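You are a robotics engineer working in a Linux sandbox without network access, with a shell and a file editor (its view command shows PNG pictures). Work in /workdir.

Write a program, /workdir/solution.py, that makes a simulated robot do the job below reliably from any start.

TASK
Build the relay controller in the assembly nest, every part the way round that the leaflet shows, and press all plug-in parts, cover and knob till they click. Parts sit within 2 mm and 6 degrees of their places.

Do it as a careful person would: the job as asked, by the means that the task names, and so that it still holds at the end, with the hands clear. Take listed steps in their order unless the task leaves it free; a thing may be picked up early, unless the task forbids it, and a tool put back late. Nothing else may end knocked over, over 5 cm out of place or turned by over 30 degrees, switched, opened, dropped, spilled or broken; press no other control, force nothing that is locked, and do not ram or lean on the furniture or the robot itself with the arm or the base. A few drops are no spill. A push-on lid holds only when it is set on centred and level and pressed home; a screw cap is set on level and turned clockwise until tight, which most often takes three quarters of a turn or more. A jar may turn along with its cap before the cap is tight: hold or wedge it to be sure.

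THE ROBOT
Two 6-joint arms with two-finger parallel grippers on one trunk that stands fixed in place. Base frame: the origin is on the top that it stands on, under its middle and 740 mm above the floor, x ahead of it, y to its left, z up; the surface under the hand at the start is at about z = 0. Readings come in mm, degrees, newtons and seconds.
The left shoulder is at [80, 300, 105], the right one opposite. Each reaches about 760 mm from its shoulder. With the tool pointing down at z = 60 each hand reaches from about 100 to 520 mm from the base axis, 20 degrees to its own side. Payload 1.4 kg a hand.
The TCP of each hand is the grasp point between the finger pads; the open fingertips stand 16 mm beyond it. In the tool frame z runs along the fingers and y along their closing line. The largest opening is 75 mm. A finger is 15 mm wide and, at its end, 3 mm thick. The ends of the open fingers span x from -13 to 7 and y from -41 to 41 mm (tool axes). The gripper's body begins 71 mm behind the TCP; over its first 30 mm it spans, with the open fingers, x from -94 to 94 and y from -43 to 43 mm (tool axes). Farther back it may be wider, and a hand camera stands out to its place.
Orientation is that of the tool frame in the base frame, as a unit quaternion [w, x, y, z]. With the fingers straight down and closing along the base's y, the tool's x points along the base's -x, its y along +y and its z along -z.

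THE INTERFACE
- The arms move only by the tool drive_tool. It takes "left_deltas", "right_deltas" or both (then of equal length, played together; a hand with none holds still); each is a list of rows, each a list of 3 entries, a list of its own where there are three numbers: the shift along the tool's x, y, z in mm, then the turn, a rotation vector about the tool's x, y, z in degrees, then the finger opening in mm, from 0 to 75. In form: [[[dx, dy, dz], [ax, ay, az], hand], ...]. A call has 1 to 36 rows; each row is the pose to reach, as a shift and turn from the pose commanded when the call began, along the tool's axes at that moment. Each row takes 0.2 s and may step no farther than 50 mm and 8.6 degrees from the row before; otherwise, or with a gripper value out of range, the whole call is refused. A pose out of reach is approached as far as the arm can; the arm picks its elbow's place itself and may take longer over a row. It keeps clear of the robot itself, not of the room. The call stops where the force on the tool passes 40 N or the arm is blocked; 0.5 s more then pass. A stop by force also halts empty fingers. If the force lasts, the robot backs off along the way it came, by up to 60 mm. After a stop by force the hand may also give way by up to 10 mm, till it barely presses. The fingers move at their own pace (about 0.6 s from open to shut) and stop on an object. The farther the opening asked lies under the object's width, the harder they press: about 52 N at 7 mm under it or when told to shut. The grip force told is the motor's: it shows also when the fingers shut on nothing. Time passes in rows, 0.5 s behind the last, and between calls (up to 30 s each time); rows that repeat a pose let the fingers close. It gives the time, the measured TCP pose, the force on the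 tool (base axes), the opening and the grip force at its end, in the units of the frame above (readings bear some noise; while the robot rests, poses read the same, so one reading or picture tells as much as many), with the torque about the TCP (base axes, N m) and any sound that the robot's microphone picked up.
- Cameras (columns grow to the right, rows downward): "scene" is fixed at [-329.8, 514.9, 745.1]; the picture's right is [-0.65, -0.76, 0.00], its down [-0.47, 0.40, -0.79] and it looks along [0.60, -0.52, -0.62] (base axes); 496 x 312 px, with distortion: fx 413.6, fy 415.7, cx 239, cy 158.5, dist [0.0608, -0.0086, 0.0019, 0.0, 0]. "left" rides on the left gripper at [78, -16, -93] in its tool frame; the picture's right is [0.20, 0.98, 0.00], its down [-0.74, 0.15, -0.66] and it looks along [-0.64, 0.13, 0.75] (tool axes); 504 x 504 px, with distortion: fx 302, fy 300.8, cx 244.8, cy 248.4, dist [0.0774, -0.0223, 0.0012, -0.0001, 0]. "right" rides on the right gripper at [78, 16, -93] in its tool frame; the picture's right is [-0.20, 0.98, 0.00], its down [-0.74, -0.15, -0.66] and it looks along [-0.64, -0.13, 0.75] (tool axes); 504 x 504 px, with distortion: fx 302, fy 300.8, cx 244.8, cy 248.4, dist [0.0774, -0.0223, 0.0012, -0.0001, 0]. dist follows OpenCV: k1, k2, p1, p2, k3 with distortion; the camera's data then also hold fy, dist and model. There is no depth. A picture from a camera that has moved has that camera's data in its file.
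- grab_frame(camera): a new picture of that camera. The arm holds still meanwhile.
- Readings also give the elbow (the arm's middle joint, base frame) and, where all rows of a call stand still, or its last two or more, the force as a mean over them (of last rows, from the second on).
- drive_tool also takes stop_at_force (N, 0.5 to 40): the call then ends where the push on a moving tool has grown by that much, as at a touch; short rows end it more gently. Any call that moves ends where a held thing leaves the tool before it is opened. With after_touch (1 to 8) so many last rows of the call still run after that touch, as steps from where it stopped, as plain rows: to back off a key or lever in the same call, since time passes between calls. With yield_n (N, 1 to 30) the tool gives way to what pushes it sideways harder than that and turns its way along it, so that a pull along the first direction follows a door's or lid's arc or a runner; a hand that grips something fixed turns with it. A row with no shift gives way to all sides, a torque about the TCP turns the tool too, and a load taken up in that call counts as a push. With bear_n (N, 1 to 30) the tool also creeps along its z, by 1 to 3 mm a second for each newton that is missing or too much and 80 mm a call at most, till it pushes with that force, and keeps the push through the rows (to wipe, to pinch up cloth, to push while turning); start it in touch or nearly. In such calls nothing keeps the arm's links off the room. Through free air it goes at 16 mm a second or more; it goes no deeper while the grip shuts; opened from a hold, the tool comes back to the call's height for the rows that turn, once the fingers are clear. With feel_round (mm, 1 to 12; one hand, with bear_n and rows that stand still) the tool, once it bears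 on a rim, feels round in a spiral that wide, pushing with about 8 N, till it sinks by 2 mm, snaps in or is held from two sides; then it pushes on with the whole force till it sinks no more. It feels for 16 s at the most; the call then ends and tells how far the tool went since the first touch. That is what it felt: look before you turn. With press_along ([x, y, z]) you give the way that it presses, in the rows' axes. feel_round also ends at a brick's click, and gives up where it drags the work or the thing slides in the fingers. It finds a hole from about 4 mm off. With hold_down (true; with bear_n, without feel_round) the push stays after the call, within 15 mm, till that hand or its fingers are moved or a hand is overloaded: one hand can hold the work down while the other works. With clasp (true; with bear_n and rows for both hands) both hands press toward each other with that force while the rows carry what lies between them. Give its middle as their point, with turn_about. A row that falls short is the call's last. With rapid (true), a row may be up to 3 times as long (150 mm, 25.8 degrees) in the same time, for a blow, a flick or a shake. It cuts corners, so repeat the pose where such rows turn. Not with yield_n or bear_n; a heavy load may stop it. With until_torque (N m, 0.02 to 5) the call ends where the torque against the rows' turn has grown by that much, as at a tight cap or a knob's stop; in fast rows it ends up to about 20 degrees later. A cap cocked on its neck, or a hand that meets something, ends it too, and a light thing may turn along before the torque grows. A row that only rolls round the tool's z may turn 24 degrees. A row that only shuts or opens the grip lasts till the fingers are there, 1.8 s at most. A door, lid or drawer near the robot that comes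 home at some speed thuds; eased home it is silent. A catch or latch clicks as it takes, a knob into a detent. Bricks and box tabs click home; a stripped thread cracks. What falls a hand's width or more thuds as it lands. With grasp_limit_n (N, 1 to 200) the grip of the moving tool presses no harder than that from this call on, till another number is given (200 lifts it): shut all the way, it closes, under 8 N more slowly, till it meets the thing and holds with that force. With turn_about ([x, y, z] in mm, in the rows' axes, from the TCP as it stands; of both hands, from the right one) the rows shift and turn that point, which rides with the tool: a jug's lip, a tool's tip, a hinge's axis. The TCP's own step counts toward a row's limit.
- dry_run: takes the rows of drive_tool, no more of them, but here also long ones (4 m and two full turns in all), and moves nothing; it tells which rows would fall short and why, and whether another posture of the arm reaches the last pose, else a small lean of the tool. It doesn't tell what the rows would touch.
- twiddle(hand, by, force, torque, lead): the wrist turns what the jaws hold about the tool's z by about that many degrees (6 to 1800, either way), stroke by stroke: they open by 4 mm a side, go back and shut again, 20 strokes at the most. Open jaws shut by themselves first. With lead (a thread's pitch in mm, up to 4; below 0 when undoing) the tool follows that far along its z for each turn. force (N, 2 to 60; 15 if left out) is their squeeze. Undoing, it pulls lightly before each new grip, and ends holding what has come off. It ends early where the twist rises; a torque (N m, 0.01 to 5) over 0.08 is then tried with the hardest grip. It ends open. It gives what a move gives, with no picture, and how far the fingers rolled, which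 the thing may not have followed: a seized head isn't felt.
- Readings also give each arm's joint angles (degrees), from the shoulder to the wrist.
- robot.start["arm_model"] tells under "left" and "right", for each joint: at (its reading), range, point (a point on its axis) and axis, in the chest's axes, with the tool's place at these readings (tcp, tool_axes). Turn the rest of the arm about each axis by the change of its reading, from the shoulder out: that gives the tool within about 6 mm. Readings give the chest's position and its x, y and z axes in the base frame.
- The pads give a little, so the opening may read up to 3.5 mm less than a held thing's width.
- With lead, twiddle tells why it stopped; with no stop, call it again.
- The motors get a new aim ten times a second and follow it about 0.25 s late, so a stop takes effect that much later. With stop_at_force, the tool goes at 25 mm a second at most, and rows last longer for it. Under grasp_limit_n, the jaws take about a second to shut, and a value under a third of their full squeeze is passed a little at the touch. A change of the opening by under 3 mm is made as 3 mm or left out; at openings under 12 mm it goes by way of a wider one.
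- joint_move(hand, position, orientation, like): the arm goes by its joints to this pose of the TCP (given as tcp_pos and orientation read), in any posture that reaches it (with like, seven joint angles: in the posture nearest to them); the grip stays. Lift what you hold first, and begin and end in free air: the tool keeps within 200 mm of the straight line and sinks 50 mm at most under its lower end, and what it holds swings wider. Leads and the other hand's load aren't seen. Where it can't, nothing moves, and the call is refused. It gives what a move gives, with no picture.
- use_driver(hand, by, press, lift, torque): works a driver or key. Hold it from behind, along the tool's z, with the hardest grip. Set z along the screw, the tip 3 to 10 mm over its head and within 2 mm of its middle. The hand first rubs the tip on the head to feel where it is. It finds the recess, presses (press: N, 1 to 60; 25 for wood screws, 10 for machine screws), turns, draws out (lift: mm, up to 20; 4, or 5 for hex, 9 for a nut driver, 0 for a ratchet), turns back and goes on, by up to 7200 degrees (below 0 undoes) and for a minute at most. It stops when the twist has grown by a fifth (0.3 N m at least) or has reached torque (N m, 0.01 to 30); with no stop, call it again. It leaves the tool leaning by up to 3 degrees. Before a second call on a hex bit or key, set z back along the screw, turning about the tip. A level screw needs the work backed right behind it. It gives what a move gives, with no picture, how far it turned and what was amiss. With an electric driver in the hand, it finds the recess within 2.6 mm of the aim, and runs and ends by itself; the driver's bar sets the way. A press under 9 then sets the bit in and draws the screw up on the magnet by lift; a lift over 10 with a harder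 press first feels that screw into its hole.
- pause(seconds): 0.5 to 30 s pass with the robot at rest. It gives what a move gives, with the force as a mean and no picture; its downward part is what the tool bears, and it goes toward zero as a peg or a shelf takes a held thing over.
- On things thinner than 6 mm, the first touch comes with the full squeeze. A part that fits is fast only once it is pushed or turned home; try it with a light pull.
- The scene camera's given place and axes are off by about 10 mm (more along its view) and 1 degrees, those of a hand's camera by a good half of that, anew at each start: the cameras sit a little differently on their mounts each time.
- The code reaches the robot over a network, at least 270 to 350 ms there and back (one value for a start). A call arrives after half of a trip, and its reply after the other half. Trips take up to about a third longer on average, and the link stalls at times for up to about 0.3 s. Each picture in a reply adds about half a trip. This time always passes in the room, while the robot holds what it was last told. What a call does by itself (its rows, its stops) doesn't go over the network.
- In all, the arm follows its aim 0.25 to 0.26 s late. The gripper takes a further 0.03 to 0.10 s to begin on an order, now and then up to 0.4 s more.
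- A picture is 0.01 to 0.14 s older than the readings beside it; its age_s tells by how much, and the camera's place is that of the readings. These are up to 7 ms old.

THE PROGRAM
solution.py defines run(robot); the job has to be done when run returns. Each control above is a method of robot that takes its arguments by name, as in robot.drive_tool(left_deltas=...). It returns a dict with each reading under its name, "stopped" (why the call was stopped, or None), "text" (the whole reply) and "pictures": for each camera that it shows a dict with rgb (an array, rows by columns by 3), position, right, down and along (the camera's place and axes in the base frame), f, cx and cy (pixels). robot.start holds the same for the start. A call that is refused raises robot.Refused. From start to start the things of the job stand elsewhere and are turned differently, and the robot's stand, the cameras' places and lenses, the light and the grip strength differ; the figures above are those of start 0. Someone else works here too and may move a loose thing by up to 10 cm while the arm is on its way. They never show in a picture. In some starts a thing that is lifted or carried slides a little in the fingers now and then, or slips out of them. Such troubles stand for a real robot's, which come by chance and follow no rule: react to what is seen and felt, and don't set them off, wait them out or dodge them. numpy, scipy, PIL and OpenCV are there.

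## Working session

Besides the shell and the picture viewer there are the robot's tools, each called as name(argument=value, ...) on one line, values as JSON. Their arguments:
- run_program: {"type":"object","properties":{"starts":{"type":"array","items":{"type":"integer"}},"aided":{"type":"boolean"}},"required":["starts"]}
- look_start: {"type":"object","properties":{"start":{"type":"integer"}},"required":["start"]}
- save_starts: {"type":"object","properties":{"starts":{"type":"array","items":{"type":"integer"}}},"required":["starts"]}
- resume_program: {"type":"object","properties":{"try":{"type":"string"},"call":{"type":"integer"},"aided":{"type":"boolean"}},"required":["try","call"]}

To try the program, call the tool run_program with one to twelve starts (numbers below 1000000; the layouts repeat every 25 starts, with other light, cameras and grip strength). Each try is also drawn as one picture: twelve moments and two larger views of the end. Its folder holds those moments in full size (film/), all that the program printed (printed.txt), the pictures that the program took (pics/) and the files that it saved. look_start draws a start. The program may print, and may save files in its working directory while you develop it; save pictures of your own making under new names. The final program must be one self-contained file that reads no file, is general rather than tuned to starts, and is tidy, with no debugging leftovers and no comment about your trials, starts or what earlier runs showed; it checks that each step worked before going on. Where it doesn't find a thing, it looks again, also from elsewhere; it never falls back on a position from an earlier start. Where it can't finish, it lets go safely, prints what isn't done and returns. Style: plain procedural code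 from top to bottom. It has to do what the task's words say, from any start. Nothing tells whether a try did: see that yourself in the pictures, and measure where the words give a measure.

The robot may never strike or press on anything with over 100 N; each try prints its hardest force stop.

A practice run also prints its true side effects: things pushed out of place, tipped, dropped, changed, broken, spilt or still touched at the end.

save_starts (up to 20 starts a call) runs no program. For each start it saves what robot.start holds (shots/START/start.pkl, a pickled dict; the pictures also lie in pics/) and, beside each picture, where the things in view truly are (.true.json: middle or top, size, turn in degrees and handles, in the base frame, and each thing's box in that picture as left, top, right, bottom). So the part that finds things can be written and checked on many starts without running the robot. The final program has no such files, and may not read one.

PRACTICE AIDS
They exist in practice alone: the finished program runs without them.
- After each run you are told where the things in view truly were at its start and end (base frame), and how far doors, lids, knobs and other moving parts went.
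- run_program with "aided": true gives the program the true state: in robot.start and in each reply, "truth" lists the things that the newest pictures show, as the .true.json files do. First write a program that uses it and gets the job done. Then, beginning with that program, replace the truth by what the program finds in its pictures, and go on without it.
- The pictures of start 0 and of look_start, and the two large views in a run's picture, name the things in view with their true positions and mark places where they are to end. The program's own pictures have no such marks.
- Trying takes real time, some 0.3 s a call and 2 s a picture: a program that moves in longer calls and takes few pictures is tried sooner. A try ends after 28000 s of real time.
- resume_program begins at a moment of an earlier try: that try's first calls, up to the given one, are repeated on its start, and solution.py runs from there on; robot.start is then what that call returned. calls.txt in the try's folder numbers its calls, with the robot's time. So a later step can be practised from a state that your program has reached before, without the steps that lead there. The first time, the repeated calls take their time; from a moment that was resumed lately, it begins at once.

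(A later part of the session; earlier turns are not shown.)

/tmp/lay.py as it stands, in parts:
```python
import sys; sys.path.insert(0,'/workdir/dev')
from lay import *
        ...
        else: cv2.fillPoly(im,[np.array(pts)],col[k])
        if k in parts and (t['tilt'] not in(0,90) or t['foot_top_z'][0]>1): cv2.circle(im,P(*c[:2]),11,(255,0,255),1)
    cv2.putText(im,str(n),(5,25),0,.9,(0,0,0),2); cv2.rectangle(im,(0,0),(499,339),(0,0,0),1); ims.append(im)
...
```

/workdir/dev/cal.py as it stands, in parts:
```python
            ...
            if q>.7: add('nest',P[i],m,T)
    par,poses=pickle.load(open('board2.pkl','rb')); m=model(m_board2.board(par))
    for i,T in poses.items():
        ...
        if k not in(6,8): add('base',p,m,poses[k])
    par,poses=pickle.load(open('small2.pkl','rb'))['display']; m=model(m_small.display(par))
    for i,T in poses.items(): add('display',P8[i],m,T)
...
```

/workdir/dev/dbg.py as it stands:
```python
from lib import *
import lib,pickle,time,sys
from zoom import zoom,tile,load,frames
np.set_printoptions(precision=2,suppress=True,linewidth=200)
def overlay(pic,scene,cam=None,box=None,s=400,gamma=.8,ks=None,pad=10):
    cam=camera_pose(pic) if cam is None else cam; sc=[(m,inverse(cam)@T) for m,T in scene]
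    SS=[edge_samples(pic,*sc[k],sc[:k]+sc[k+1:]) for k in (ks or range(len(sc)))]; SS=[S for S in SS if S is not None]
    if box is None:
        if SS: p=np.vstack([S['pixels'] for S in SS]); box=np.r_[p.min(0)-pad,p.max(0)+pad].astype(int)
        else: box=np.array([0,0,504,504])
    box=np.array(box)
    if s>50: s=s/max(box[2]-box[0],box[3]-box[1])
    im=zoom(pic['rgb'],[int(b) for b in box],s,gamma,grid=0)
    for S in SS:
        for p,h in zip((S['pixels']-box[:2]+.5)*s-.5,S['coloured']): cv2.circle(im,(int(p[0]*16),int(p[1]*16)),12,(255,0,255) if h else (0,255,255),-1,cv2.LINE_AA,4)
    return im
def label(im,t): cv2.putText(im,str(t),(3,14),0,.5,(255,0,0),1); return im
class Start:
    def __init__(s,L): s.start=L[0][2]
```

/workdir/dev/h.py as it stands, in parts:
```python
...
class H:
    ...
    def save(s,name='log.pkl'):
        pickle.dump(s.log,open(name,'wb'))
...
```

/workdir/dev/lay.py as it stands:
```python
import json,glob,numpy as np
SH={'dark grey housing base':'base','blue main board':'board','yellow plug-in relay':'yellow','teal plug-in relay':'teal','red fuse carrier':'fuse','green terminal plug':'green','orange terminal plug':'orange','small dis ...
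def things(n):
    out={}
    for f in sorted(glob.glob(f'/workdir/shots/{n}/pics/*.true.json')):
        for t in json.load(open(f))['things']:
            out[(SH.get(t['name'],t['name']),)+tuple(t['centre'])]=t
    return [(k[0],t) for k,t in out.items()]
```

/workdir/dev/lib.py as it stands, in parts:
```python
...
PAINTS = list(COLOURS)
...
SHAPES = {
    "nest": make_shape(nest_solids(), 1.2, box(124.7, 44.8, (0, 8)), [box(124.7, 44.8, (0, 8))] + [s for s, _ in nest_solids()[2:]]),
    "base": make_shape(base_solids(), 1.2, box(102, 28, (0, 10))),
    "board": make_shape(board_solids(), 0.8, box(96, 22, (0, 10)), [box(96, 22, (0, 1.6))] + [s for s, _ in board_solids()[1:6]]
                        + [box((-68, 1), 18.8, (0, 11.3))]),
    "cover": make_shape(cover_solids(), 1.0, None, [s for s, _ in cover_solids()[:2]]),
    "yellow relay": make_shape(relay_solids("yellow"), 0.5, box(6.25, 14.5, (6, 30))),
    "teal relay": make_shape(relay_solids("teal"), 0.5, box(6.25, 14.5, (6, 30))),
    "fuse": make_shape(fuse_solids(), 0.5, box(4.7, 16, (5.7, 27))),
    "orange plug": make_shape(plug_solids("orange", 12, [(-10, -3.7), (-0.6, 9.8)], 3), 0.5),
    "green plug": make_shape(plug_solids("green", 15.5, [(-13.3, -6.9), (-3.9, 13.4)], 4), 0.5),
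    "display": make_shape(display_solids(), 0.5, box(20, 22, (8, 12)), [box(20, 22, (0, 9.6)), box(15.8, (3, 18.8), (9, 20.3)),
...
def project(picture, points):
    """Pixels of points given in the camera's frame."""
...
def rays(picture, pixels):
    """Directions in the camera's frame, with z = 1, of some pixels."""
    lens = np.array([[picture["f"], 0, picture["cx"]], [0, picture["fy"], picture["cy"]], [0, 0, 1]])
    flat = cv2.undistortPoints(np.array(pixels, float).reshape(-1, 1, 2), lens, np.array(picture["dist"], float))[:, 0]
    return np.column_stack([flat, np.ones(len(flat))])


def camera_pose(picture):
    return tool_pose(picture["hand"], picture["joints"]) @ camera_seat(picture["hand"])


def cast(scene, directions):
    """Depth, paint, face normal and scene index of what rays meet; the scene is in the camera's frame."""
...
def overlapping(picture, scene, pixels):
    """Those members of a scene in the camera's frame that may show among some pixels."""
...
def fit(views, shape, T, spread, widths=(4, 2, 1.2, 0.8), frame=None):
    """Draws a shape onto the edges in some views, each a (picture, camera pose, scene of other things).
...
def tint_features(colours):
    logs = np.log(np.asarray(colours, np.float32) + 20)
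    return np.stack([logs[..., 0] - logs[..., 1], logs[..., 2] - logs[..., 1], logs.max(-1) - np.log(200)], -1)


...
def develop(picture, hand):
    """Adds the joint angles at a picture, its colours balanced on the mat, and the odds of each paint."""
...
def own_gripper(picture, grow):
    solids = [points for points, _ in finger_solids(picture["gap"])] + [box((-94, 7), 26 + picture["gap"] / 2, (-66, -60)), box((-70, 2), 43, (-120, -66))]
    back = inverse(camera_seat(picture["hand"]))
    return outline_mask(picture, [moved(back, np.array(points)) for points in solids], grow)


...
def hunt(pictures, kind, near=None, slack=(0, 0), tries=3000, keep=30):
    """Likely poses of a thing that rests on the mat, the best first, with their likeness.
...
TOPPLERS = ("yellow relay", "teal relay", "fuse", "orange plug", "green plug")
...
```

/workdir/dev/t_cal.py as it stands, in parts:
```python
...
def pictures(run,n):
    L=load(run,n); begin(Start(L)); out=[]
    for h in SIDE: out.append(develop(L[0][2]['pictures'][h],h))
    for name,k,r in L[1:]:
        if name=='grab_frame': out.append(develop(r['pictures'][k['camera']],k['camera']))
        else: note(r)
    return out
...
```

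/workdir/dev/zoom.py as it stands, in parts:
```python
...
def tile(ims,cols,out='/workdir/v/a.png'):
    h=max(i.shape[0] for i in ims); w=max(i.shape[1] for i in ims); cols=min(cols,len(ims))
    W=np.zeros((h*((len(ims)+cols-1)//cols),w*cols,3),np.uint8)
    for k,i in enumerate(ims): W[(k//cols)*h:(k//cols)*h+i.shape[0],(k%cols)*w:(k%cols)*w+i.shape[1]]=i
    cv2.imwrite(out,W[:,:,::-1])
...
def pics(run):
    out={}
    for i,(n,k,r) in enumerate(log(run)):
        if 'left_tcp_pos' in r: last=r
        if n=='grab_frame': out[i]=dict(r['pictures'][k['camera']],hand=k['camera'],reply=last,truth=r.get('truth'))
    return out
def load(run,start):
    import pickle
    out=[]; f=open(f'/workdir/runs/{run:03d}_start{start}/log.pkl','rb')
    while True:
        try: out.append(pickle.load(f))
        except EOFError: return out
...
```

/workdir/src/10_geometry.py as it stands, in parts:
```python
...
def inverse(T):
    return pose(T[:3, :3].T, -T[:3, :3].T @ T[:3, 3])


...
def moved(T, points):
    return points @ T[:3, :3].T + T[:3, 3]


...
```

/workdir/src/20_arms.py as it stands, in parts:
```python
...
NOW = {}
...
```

View /workdir/v/a.png

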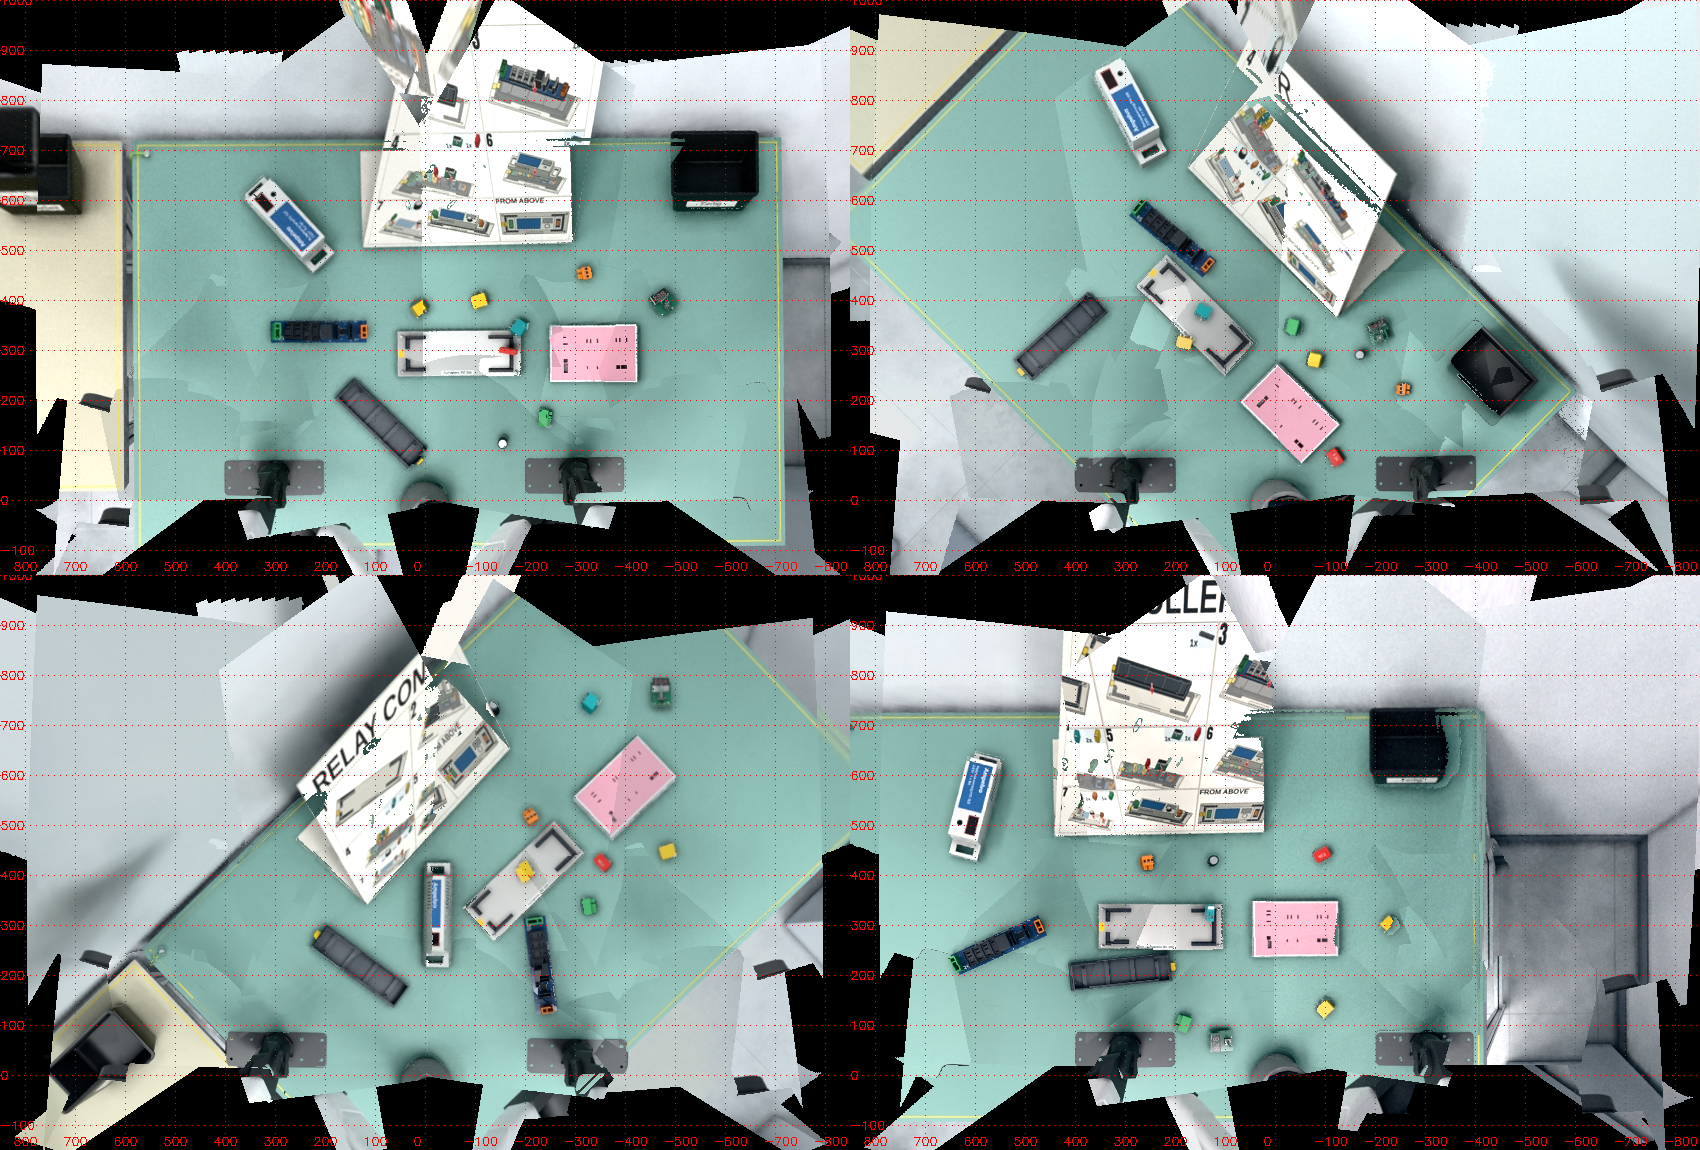

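```bash
cd /workdir/dev; cat > /tmp/c.py <<'E'
import sys; sys.path.insert(0,'/workdir/dev')
from t_cal import *
KN={'yellow':'yellow relay','teal':'teal relay','green':'green plug','orange':'orange plug','rework bin':'bin'}
ST=pickle.load(open('st11.pkl','rb')); D=[]; ims=[]; SC={}
def gather(p,scene,cam):
    sc=[(m,inverse(cam)@T) for m,T in scene]
    for k,(m,T) in enumerate(sc):
        if m is SHAPES['leaflet']: continue
        c=moved(T,m['corners'])
        if c[:,2].min()<20: continue
        u=project(p,c); lo=np.maximum(u.min(0)-8,0).astype(int); hi=np.minimum(u.max(0)+8,503).astype(int)
        if (hi-lo).min()<8 or np.abs(c[:,:2]/c[:,2:]).max()>1.5: continue
        X,Y=np.meshgrid(np.arange(lo[0],hi[0]),np.arange(lo[1],hi[1])); px=np.c_[X.ravel(),Y.ravel()]
        d,pa,n,o=cast(overlapping(p,sc,px),rays(p,px)); o2=cast([sc[k]],rays(p,px))[3]
        lab=pa.reshape(X.shape).astype(np.uint8); K=np.ones((3,3),np.uint8); ok=(cv2.erode(lab,K)==cv2.dilate(lab,K))&~p['hidden'][Y,X]&((o2==0)|(o<0)).reshape(X.shape)
        col=cv2.GaussianBlur(p['colour'],(3,3),.6)
        for v in np.unique(lab[ok]):
            C=col[Y,X][ok&(lab==v)]; C=C[np.random.permutation(len(C))[:150]]; D.append(np.c_[C,np.full(len(C),v),np.full(len(C),list(map(id,SHAPES.values())).index(id(m)))])
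for n in ST:
    P=pictures(11,n); NOW.update(pickle.loads(ST[n])); P=P[2:]
    for p in P: p['hidden']=own_gripper(p,3)
    scene=[(SHAPES[k],t['pose']) for k,t in NOW['things'].items()]; rep=[]
    for k,t in truth(n):
        k=KN.get(k,k)
        if k in NOW['things']: continue
        odd=k in TOPPLERS and (t['tilt']!=90 or t['foot_top_z'][0]>1)
        H=hunt(P,k,(np.array(t['centre'][:2]),35),slack=(8,15) if odd else (0,0))
        R=[fit([(p,camera_pose(p),scene) for p in P],SHAPES[k],T,[3,3,3,8,8,8] if odd else [6,6,.7,.3,.3,8],(3,2,1.2,.8))+(s,) for T,s in H[:4]]
        if not R: rep.append((k,None)); continue
        T,q,S,s=max(R,key=lambda r:r[1]); rep.append(f'{k}:{s:.2f}/{q:.2f}')
        if k in('leaflet','bin') and n in (0,2,12):
            p=max(P,key=lambda p:sum(x['found'] for x in S if x['joints'] is p['joints'])); ims.append(label(overlay(p,[(SHAPES[k],T)],box=(0,0,504,504),s=1.1),(n,k)))
        if q>.6 or k=='leaflet': scene.append((SHAPES[k],T))
    print(n,*rep); SC[n]=[(list(SHAPES)[list(map(id,SHAPES.values())).index(id(m))],T) for m,T in scene]
    for p in P: gather(p,scene,camera_pose(p))
import zoom as Z
P7=Z.pics(7); P8=Z.pics(8); sm=pickle.load(open('small2.pkl','rb'))
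for name,kind in (('relay','yellow relay'),('fuse','fuse'),('orange','orange plug'),('green','green plug'),('display','display'),('knob','knob')):
    for i,T in sm[name][1].items():
        p=develop(P8[i],P8[i]['hand']); p['hidden']=np.zeros((504,504),bool); p['hidden'][205:]=True; gather(p,[(SHAPES[kind],T)],np.eye(4))
for i,T in pickle.load(open('board2.pkl','rb'))[1].items():
    p=develop(P7[i],P7[i]['hand']); p['hidden']=np.zeros((504,504),bool); p['hidden'][205:]=True; gather(p,[(SHAPES['board'],T)],np.eye(4))
D=np.vstack(D); np.save('colours.npy',D); pickle.dump(SC,open('sc11.pkl','wb')); print(np.bincount(D[:,3].astype(int))); tile(ims,3)
E
time python /tmp/c.py
```

```text
0 yellow relay:0.33/0.65 teal relay:0.63/0.57 yellow relay:0.42/0.67 fuse:0.18/0.51 green plug:0.77/0.63 orange plug:0.64/0.68 display:0.56/0.72 knob:0.67/0.67 leaflet:0.74/0.72 bin:0.56/0.62
1 yellow relay:0.53/0.67 teal relay:0.83/0.67 yellow relay:0.08/0.70 fuse:0.80/0.63 orange plug:0.62/0.66 display:0.43/0.65 knob:0.65/0.70 leaflet:0.69/0.76 bin:0.68/0.74
2 yellow relay:0.22/0.73 teal relay:0.45/0.74 yellow relay:0.13/0.61 fuse:0.85/0.77 green plug:0.72/0.58 orange plug:0.27/0.66 display:0.38/0.62 knob:0.69/0.69 bin:0.66/0.59 leaflet:0.70/0.71
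3 yellow relay:0.15/0.72 teal relay:0.83/0.63 yellow relay:0.15/0.75 fuse:0.52/0.78 green plug:0.55/0.52 orange plug:0.61/0.82 display:0.29/0.62 knob:0.71/0.55 bin:0.67/0.64 leaflet:0.73/0.79
4 yellow relay:0.26/0.64 teal relay:0.54/0.54 yellow relay:0.16/0.69 green plug:0.58/0.55 orange plug:0.54/0.70 display:0.24/0.56 knob:0.68/0.66 bin:0.68/0.63 leaflet:0.70/0.68
5 yellow relay:-0.10/0.37 teal relay:0.47/0.52 yellow relay:0.06/0.59 fuse:0.49/0.67 green plug:0.78/0.60 orange plug:0.44/0.60 display:0.39/0.65 knob:0.80/0.78 leaflet:0.72/0.32 bin:0.67/0.59
8 yellow relay:0.16/0.72 teal relay:0.41/0.57 yellow relay:0.25/0.67 fuse:0.82/0.79 green plug:0.70/0.47 orange plug:0.42/0.62 display:0.44/0.69 knob:0.60/0.76 bin:0.63/0.53 leaflet:0.72/0.75
9 yellow relay:-0.08/0.59 teal relay:0.74/0.47 yellow relay:0.09/0.67 fuse:0.81/0.74 green plug:0.74/0.64 orange plug:0.45/0.55 display:0.52/0.61 knob:0.50/0.61 leaflet:0.58/0.35 bin:0.46/0.46
10 yellow relay:-0.08/0.71 teal relay:0.63/0.60 yellow relay:0.44/0.67 green plug:0.68/0.65 orange plug:0.20/0.50 display:0.52/0.66 knob:0.42/0.60 bin:0.61/0.56 leaflet:0.70/0.65
12 yellow relay:0.13/0.58 teal relay:0.32/0.49 fuse:0.74/0.60 green plug:0.76/0.63 orange plug:0.73/0.75 display:0.17/0.52 knob:0.68/0.72 leaflet:0.70/0.59 bin:0.57/0.61
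16 yellow relay:0.28/0.44 teal relay:0.72/0.47 yellow relay:0.33/0.71 fuse:0.82/0.69 green plug:0.72/0.54 orange plug:0.51/0.73 display:0.32/0.53 knob:0.68/0.75 bin:0.63/0.57 leaflet:0.72/0.72
21 yellow relay:0.23/0.67 yellow relay:0.41/0.49 fuse:0.82/0.68 green plug:0.70/0.55 orange plug:0.34/0.53 display:0.49/0.66 knob:0.65/0.69 bin:0.66/0.58 leaflet:0.73/0.69
[113825  36637  55407  21245  15226   6867   3357  12641   6543  17275   8955   2206   5963]
real	1m27.308s
user	2m18.364s
sys	0m0.983s
```

View /workdir/v/a.png

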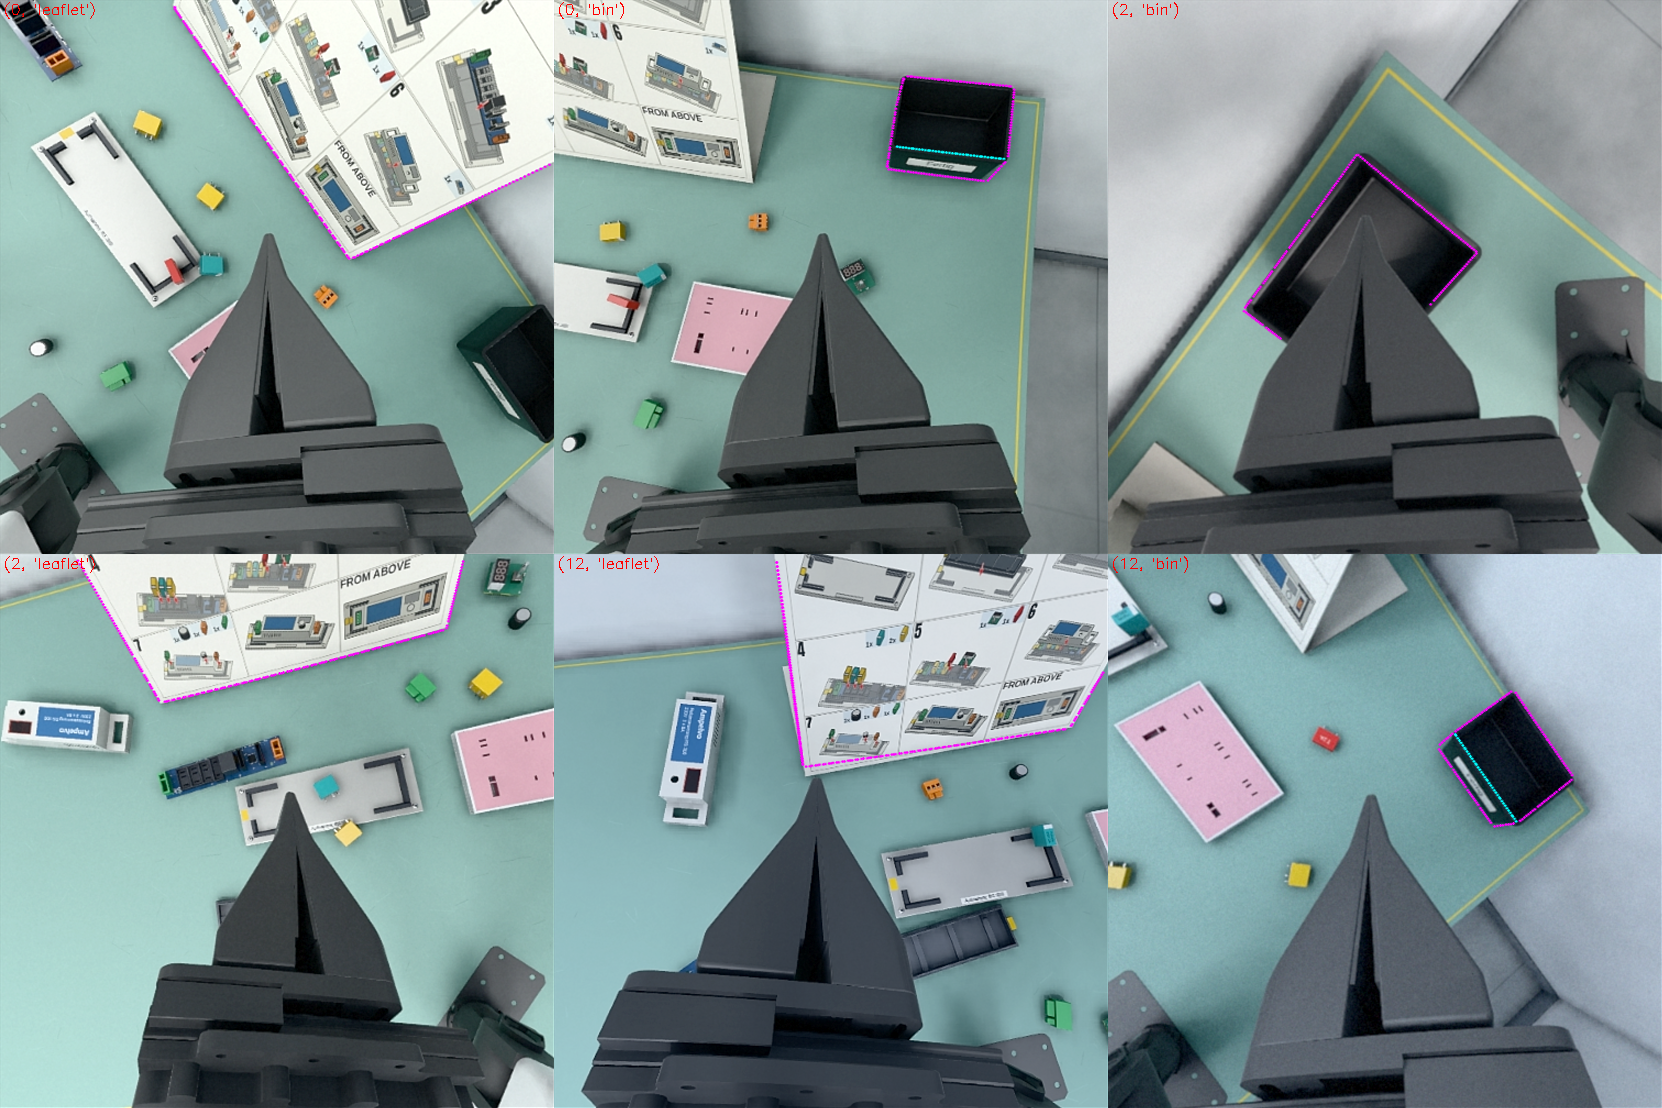

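```bash
cd /workdir/dev; python - <<'E'
from dbg import *
D=np.load('colours.npy'); ims=[]
hsv=cv2.cvtColor((D[None,:,:3]/255).astype(np.float32),cv2.COLOR_RGB2HSV)[0]; F=tint_features(D[:,:3])
C=np.array([(0,255,255),(150,150,150),(0,0,0),(220,200,0),(255,120,0),(255,0,0),(0,130,160),(0,220,0),(0,90,0),(0,0,255),(255,100,255)])
o=np.random.permutation(len(D)); o=o[D[o,3]<11]; cnt=np.bincount(D[:,3].astype(int)); o=o[np.random.rand(len(o))<3500/cnt[D[o,3].astype(int)]]
for lo,hi in((-3,-.7),(-.7,-.25),(-.25,1)):
    im=np.full((600,600,3),255,np.uint8); k=o[(F[o,2]>lo)&(F[o,2]<=hi)]
    x=(300+F[k,0]*200).astype(int).clip(0,598); y=(200-F[k,1]*240).astype(int).clip(0,598)
    for a in(0,1): im[y+a,x]=im[y,x+a]=C[D[k,3].astype(int)]
    im[200,::4]=0; im[::4,300]=0; ims.append(label(im,(lo,hi)))
tile(ims,3)
E
```

```text
(no output)
```

View /workdir/v/a.png

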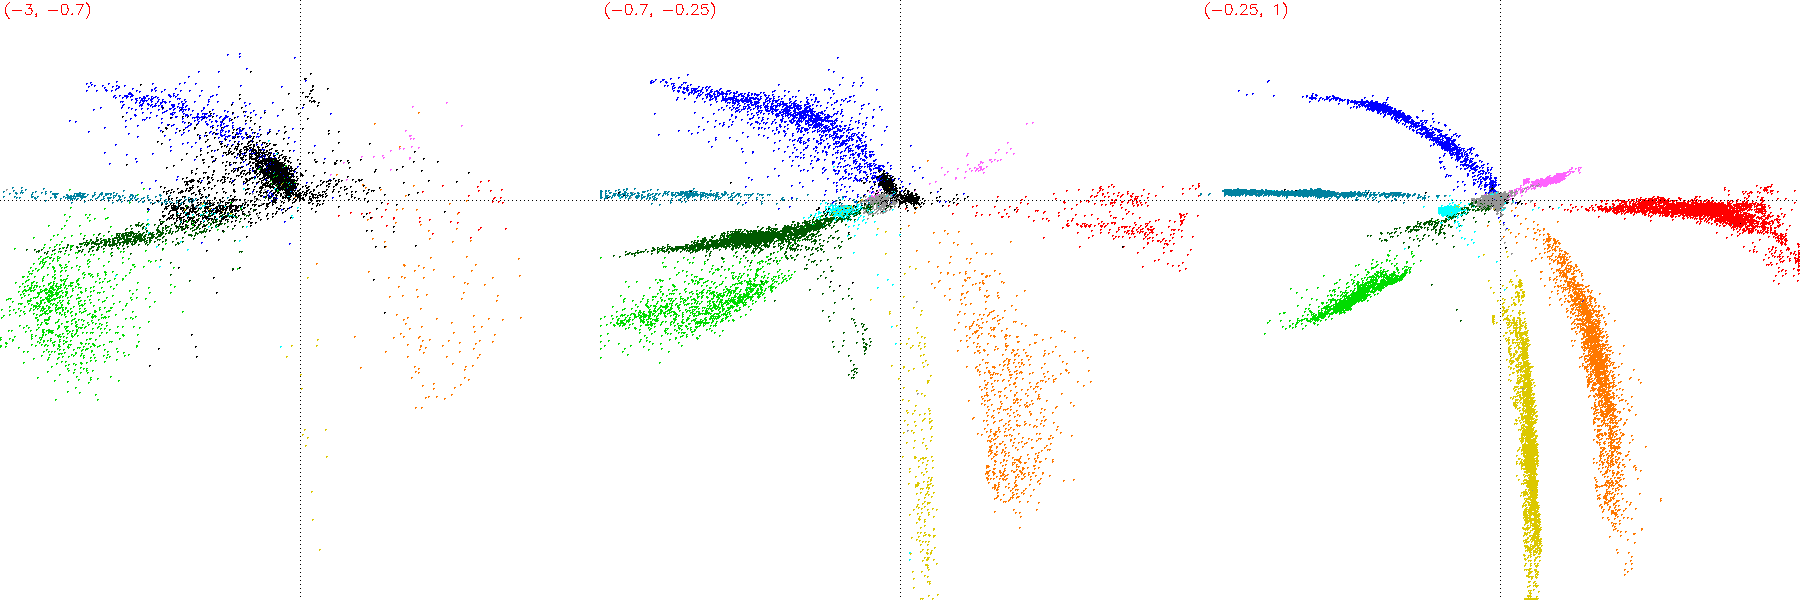

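```bash
cd /workdir/dev; python - <<'E'
from dbg import *
D=np.load('colours.npy'); np.set_printoptions(precision=2,suppress=True)
hsv=cv2.cvtColor((D[None,:,:3]/255).astype(np.float32),cv2.COLOR_RGB2HSV)[0]; hsv[:,0]=(hsv[:,0]+60)%360-60
K=list(SHAPES)
for k,p in enumerate(PAINTS):
  for j in (np.unique(D[D[:,3]==k,4]).astype(int) if p in('pale','dark','blue','steel','hole','green') else [None]):
    m=(D[:,3]==k)&((D[:,4]==j) if j is not None else True)
    if m.sum()>200: print(p,'' if j is None else K[j],np.percentile(hsv[m,0],[2,10,50,90,98]).round(),np.percentile(hsv[m,1],[2,10,50,90,98]),(np.percentile(hsv[m,2],[2,10,50,90,98])*255).round(),np.median(D[m,:3],0).round())
E
```

```text
mat  [157. 167. 169. 171. 183.] [0.12 0.23 0.25 0.28 0.37] [ 81. 127. 167. 193. 210.] [124. 166. 159.]
pale nest [  3.  35. 142. 180. 212.] [0.   0.01 0.02 0.04 0.1 ] [127. 158. 192. 261. 295.] [189. 192. 190.]
pale cover [ 47. 137. 164. 178. 207.] [0.01 0.02 0.05 0.12 0.2 ] [ 86. 118. 184. 247. 265.] [174. 184. 181.]
pale display [169. 175. 190. 211. 219.] [0.03 0.04 0.08 0.16 0.21] [ 82. 103. 152. 213. 223.] [141. 150. 151.]
pale knob [ 56. 167. 200. 224. 255.] [0.01 0.02 0.04 0.08 0.29] [ 77. 158. 212. 249. 280.] [202. 207. 211.]
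pale tray [-46.  -4. 187. 227. 283.] [0.01 0.02 0.07 0.16 0.28] [ 89. 111. 189. 251. 274.] [178. 187. 189.]
dark nest [179. 203. 212. 219. 224.] [0.03 0.1  0.22 0.43 0.73] [ 19.  31.  58.  96. 167.] [44. 50. 58.]
dark base [188. 202. 210. 215. 219.] [0.11 0.13 0.2  0.45 0.72] [ 23.  39.  79. 114. 129.] [63. 71. 79.]
dark board [187. 199. 211. 220. 246.] [0.11 0.18 0.38 0.92 0.99] [ 7. 14. 40. 68. 88.] [23. 32. 40.]
dark cover [-40. -16. 168. 193. 272.] [0.05 0.12 0.38 0.72 0.89] [ 13.  25.  51.  88. 133.] [38. 44. 44.]
dark display [-49. -27.   4. 234. 286.] [0.01 0.03 0.06 0.14 0.47] [ 33.  55.  94. 136. 209.] [93. 88. 89.]
dark knob [162. 168. 176. 192. 204.] [0.08 0.17 0.7  0.91 0.96] [ 15.  18.  27.  71. 143.] [ 8. 26. 26.]
dark bin [139. 170. 195. 218. 227.] [0.03 0.11 0.54 0.89 0.97] [  3.   7.  24.  86. 212.] [ 9. 23. 24.]
yellow  [ 45.  47.  48.  53. 170.] [0.25 0.5  0.75 0.87 0.94] [ 93. 136. 235. 272. 283.] [235. 202.  57.]
orange  [15. 22. 26. 30. 32.] [0.39 0.58 0.78 0.95 0.99] [ 64.  99. 178. 252. 276.] [178. 104.  42.]
red  [-1.  0.  2.  3.  4.] [0.46 0.56 0.74 0.83 0.92] [ 88. 135. 205. 239. 261.] [205.  56.  52.]
teal  [180. 182. 183. 183. 184.] [0.43 0.58 0.74 0.83 0.95] [ 63.  90. 170. 209. 235.] [ 45. 164. 170.]
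green board [135. 141. 146. 157. 184.] [0.41 0.55 0.78 0.98 1.  ] [ 34.  49.  94. 150. 179.] [20. 94. 57.]
green green plug [138. 139. 141. 146. 151.] [0.42 0.46 0.6  0.77 0.93] [ 70. 101. 171. 199. 217.] [ 68. 171. 104.]
pcb  [131. 158. 163. 166. 169.] [0.1  0.33 0.6  0.77 0.87] [ 49.  71. 104. 134. 179.] [ 41. 104.  85.]
blue board [188. 203. 210. 217. 226.] [0.11 0.26 0.66 0.9  0.97] [ 28.  62.  96. 135. 208.] [31. 63. 96.]
blue cover [208. 209. 211. 213. 214.] [0.28 0.37 0.63 0.74 0.83] [151. 159. 173. 215. 240.] [ 62. 116. 173.]
pink  [-29. -20. -17. -16. -15.] [0.13 0.21 0.26 0.28 0.31] [133. 211. 243. 265. 273.] [243. 180. 198.]
hole board [206. 211. 220. 230. 236.] [0.33 0.6  0.88 0.99 1.  ] [ 2.  4.  8. 17. 32.] [1. 3. 8.]
hole orange plug [-36.  -2.  30. 211. 278.] [0.02 0.06 0.21 0.56 0.82] [ 27.  31.  40.  84. 197.] [39. 33. 34.]
steel yellow relay [ 45.  49.  90. 168. 197.] [0.03 0.09 0.29 0.89 0.95] [ 79.  98. 136. 194. 262.] [121. 132.  96.]
steel fuse [-13.  -1. 167. 178. 197.] [0.   0.02 0.15 0.32 0.82] [ 11.  66. 125. 185. 226.] [105. 124. 120.]
steel display [ 30. 138. 161. 179. 236.] [0.02 0.04 0.13 0.39 0.83] [ 43.  63. 107. 178. 220.] [ 92. 107. 103.]
```

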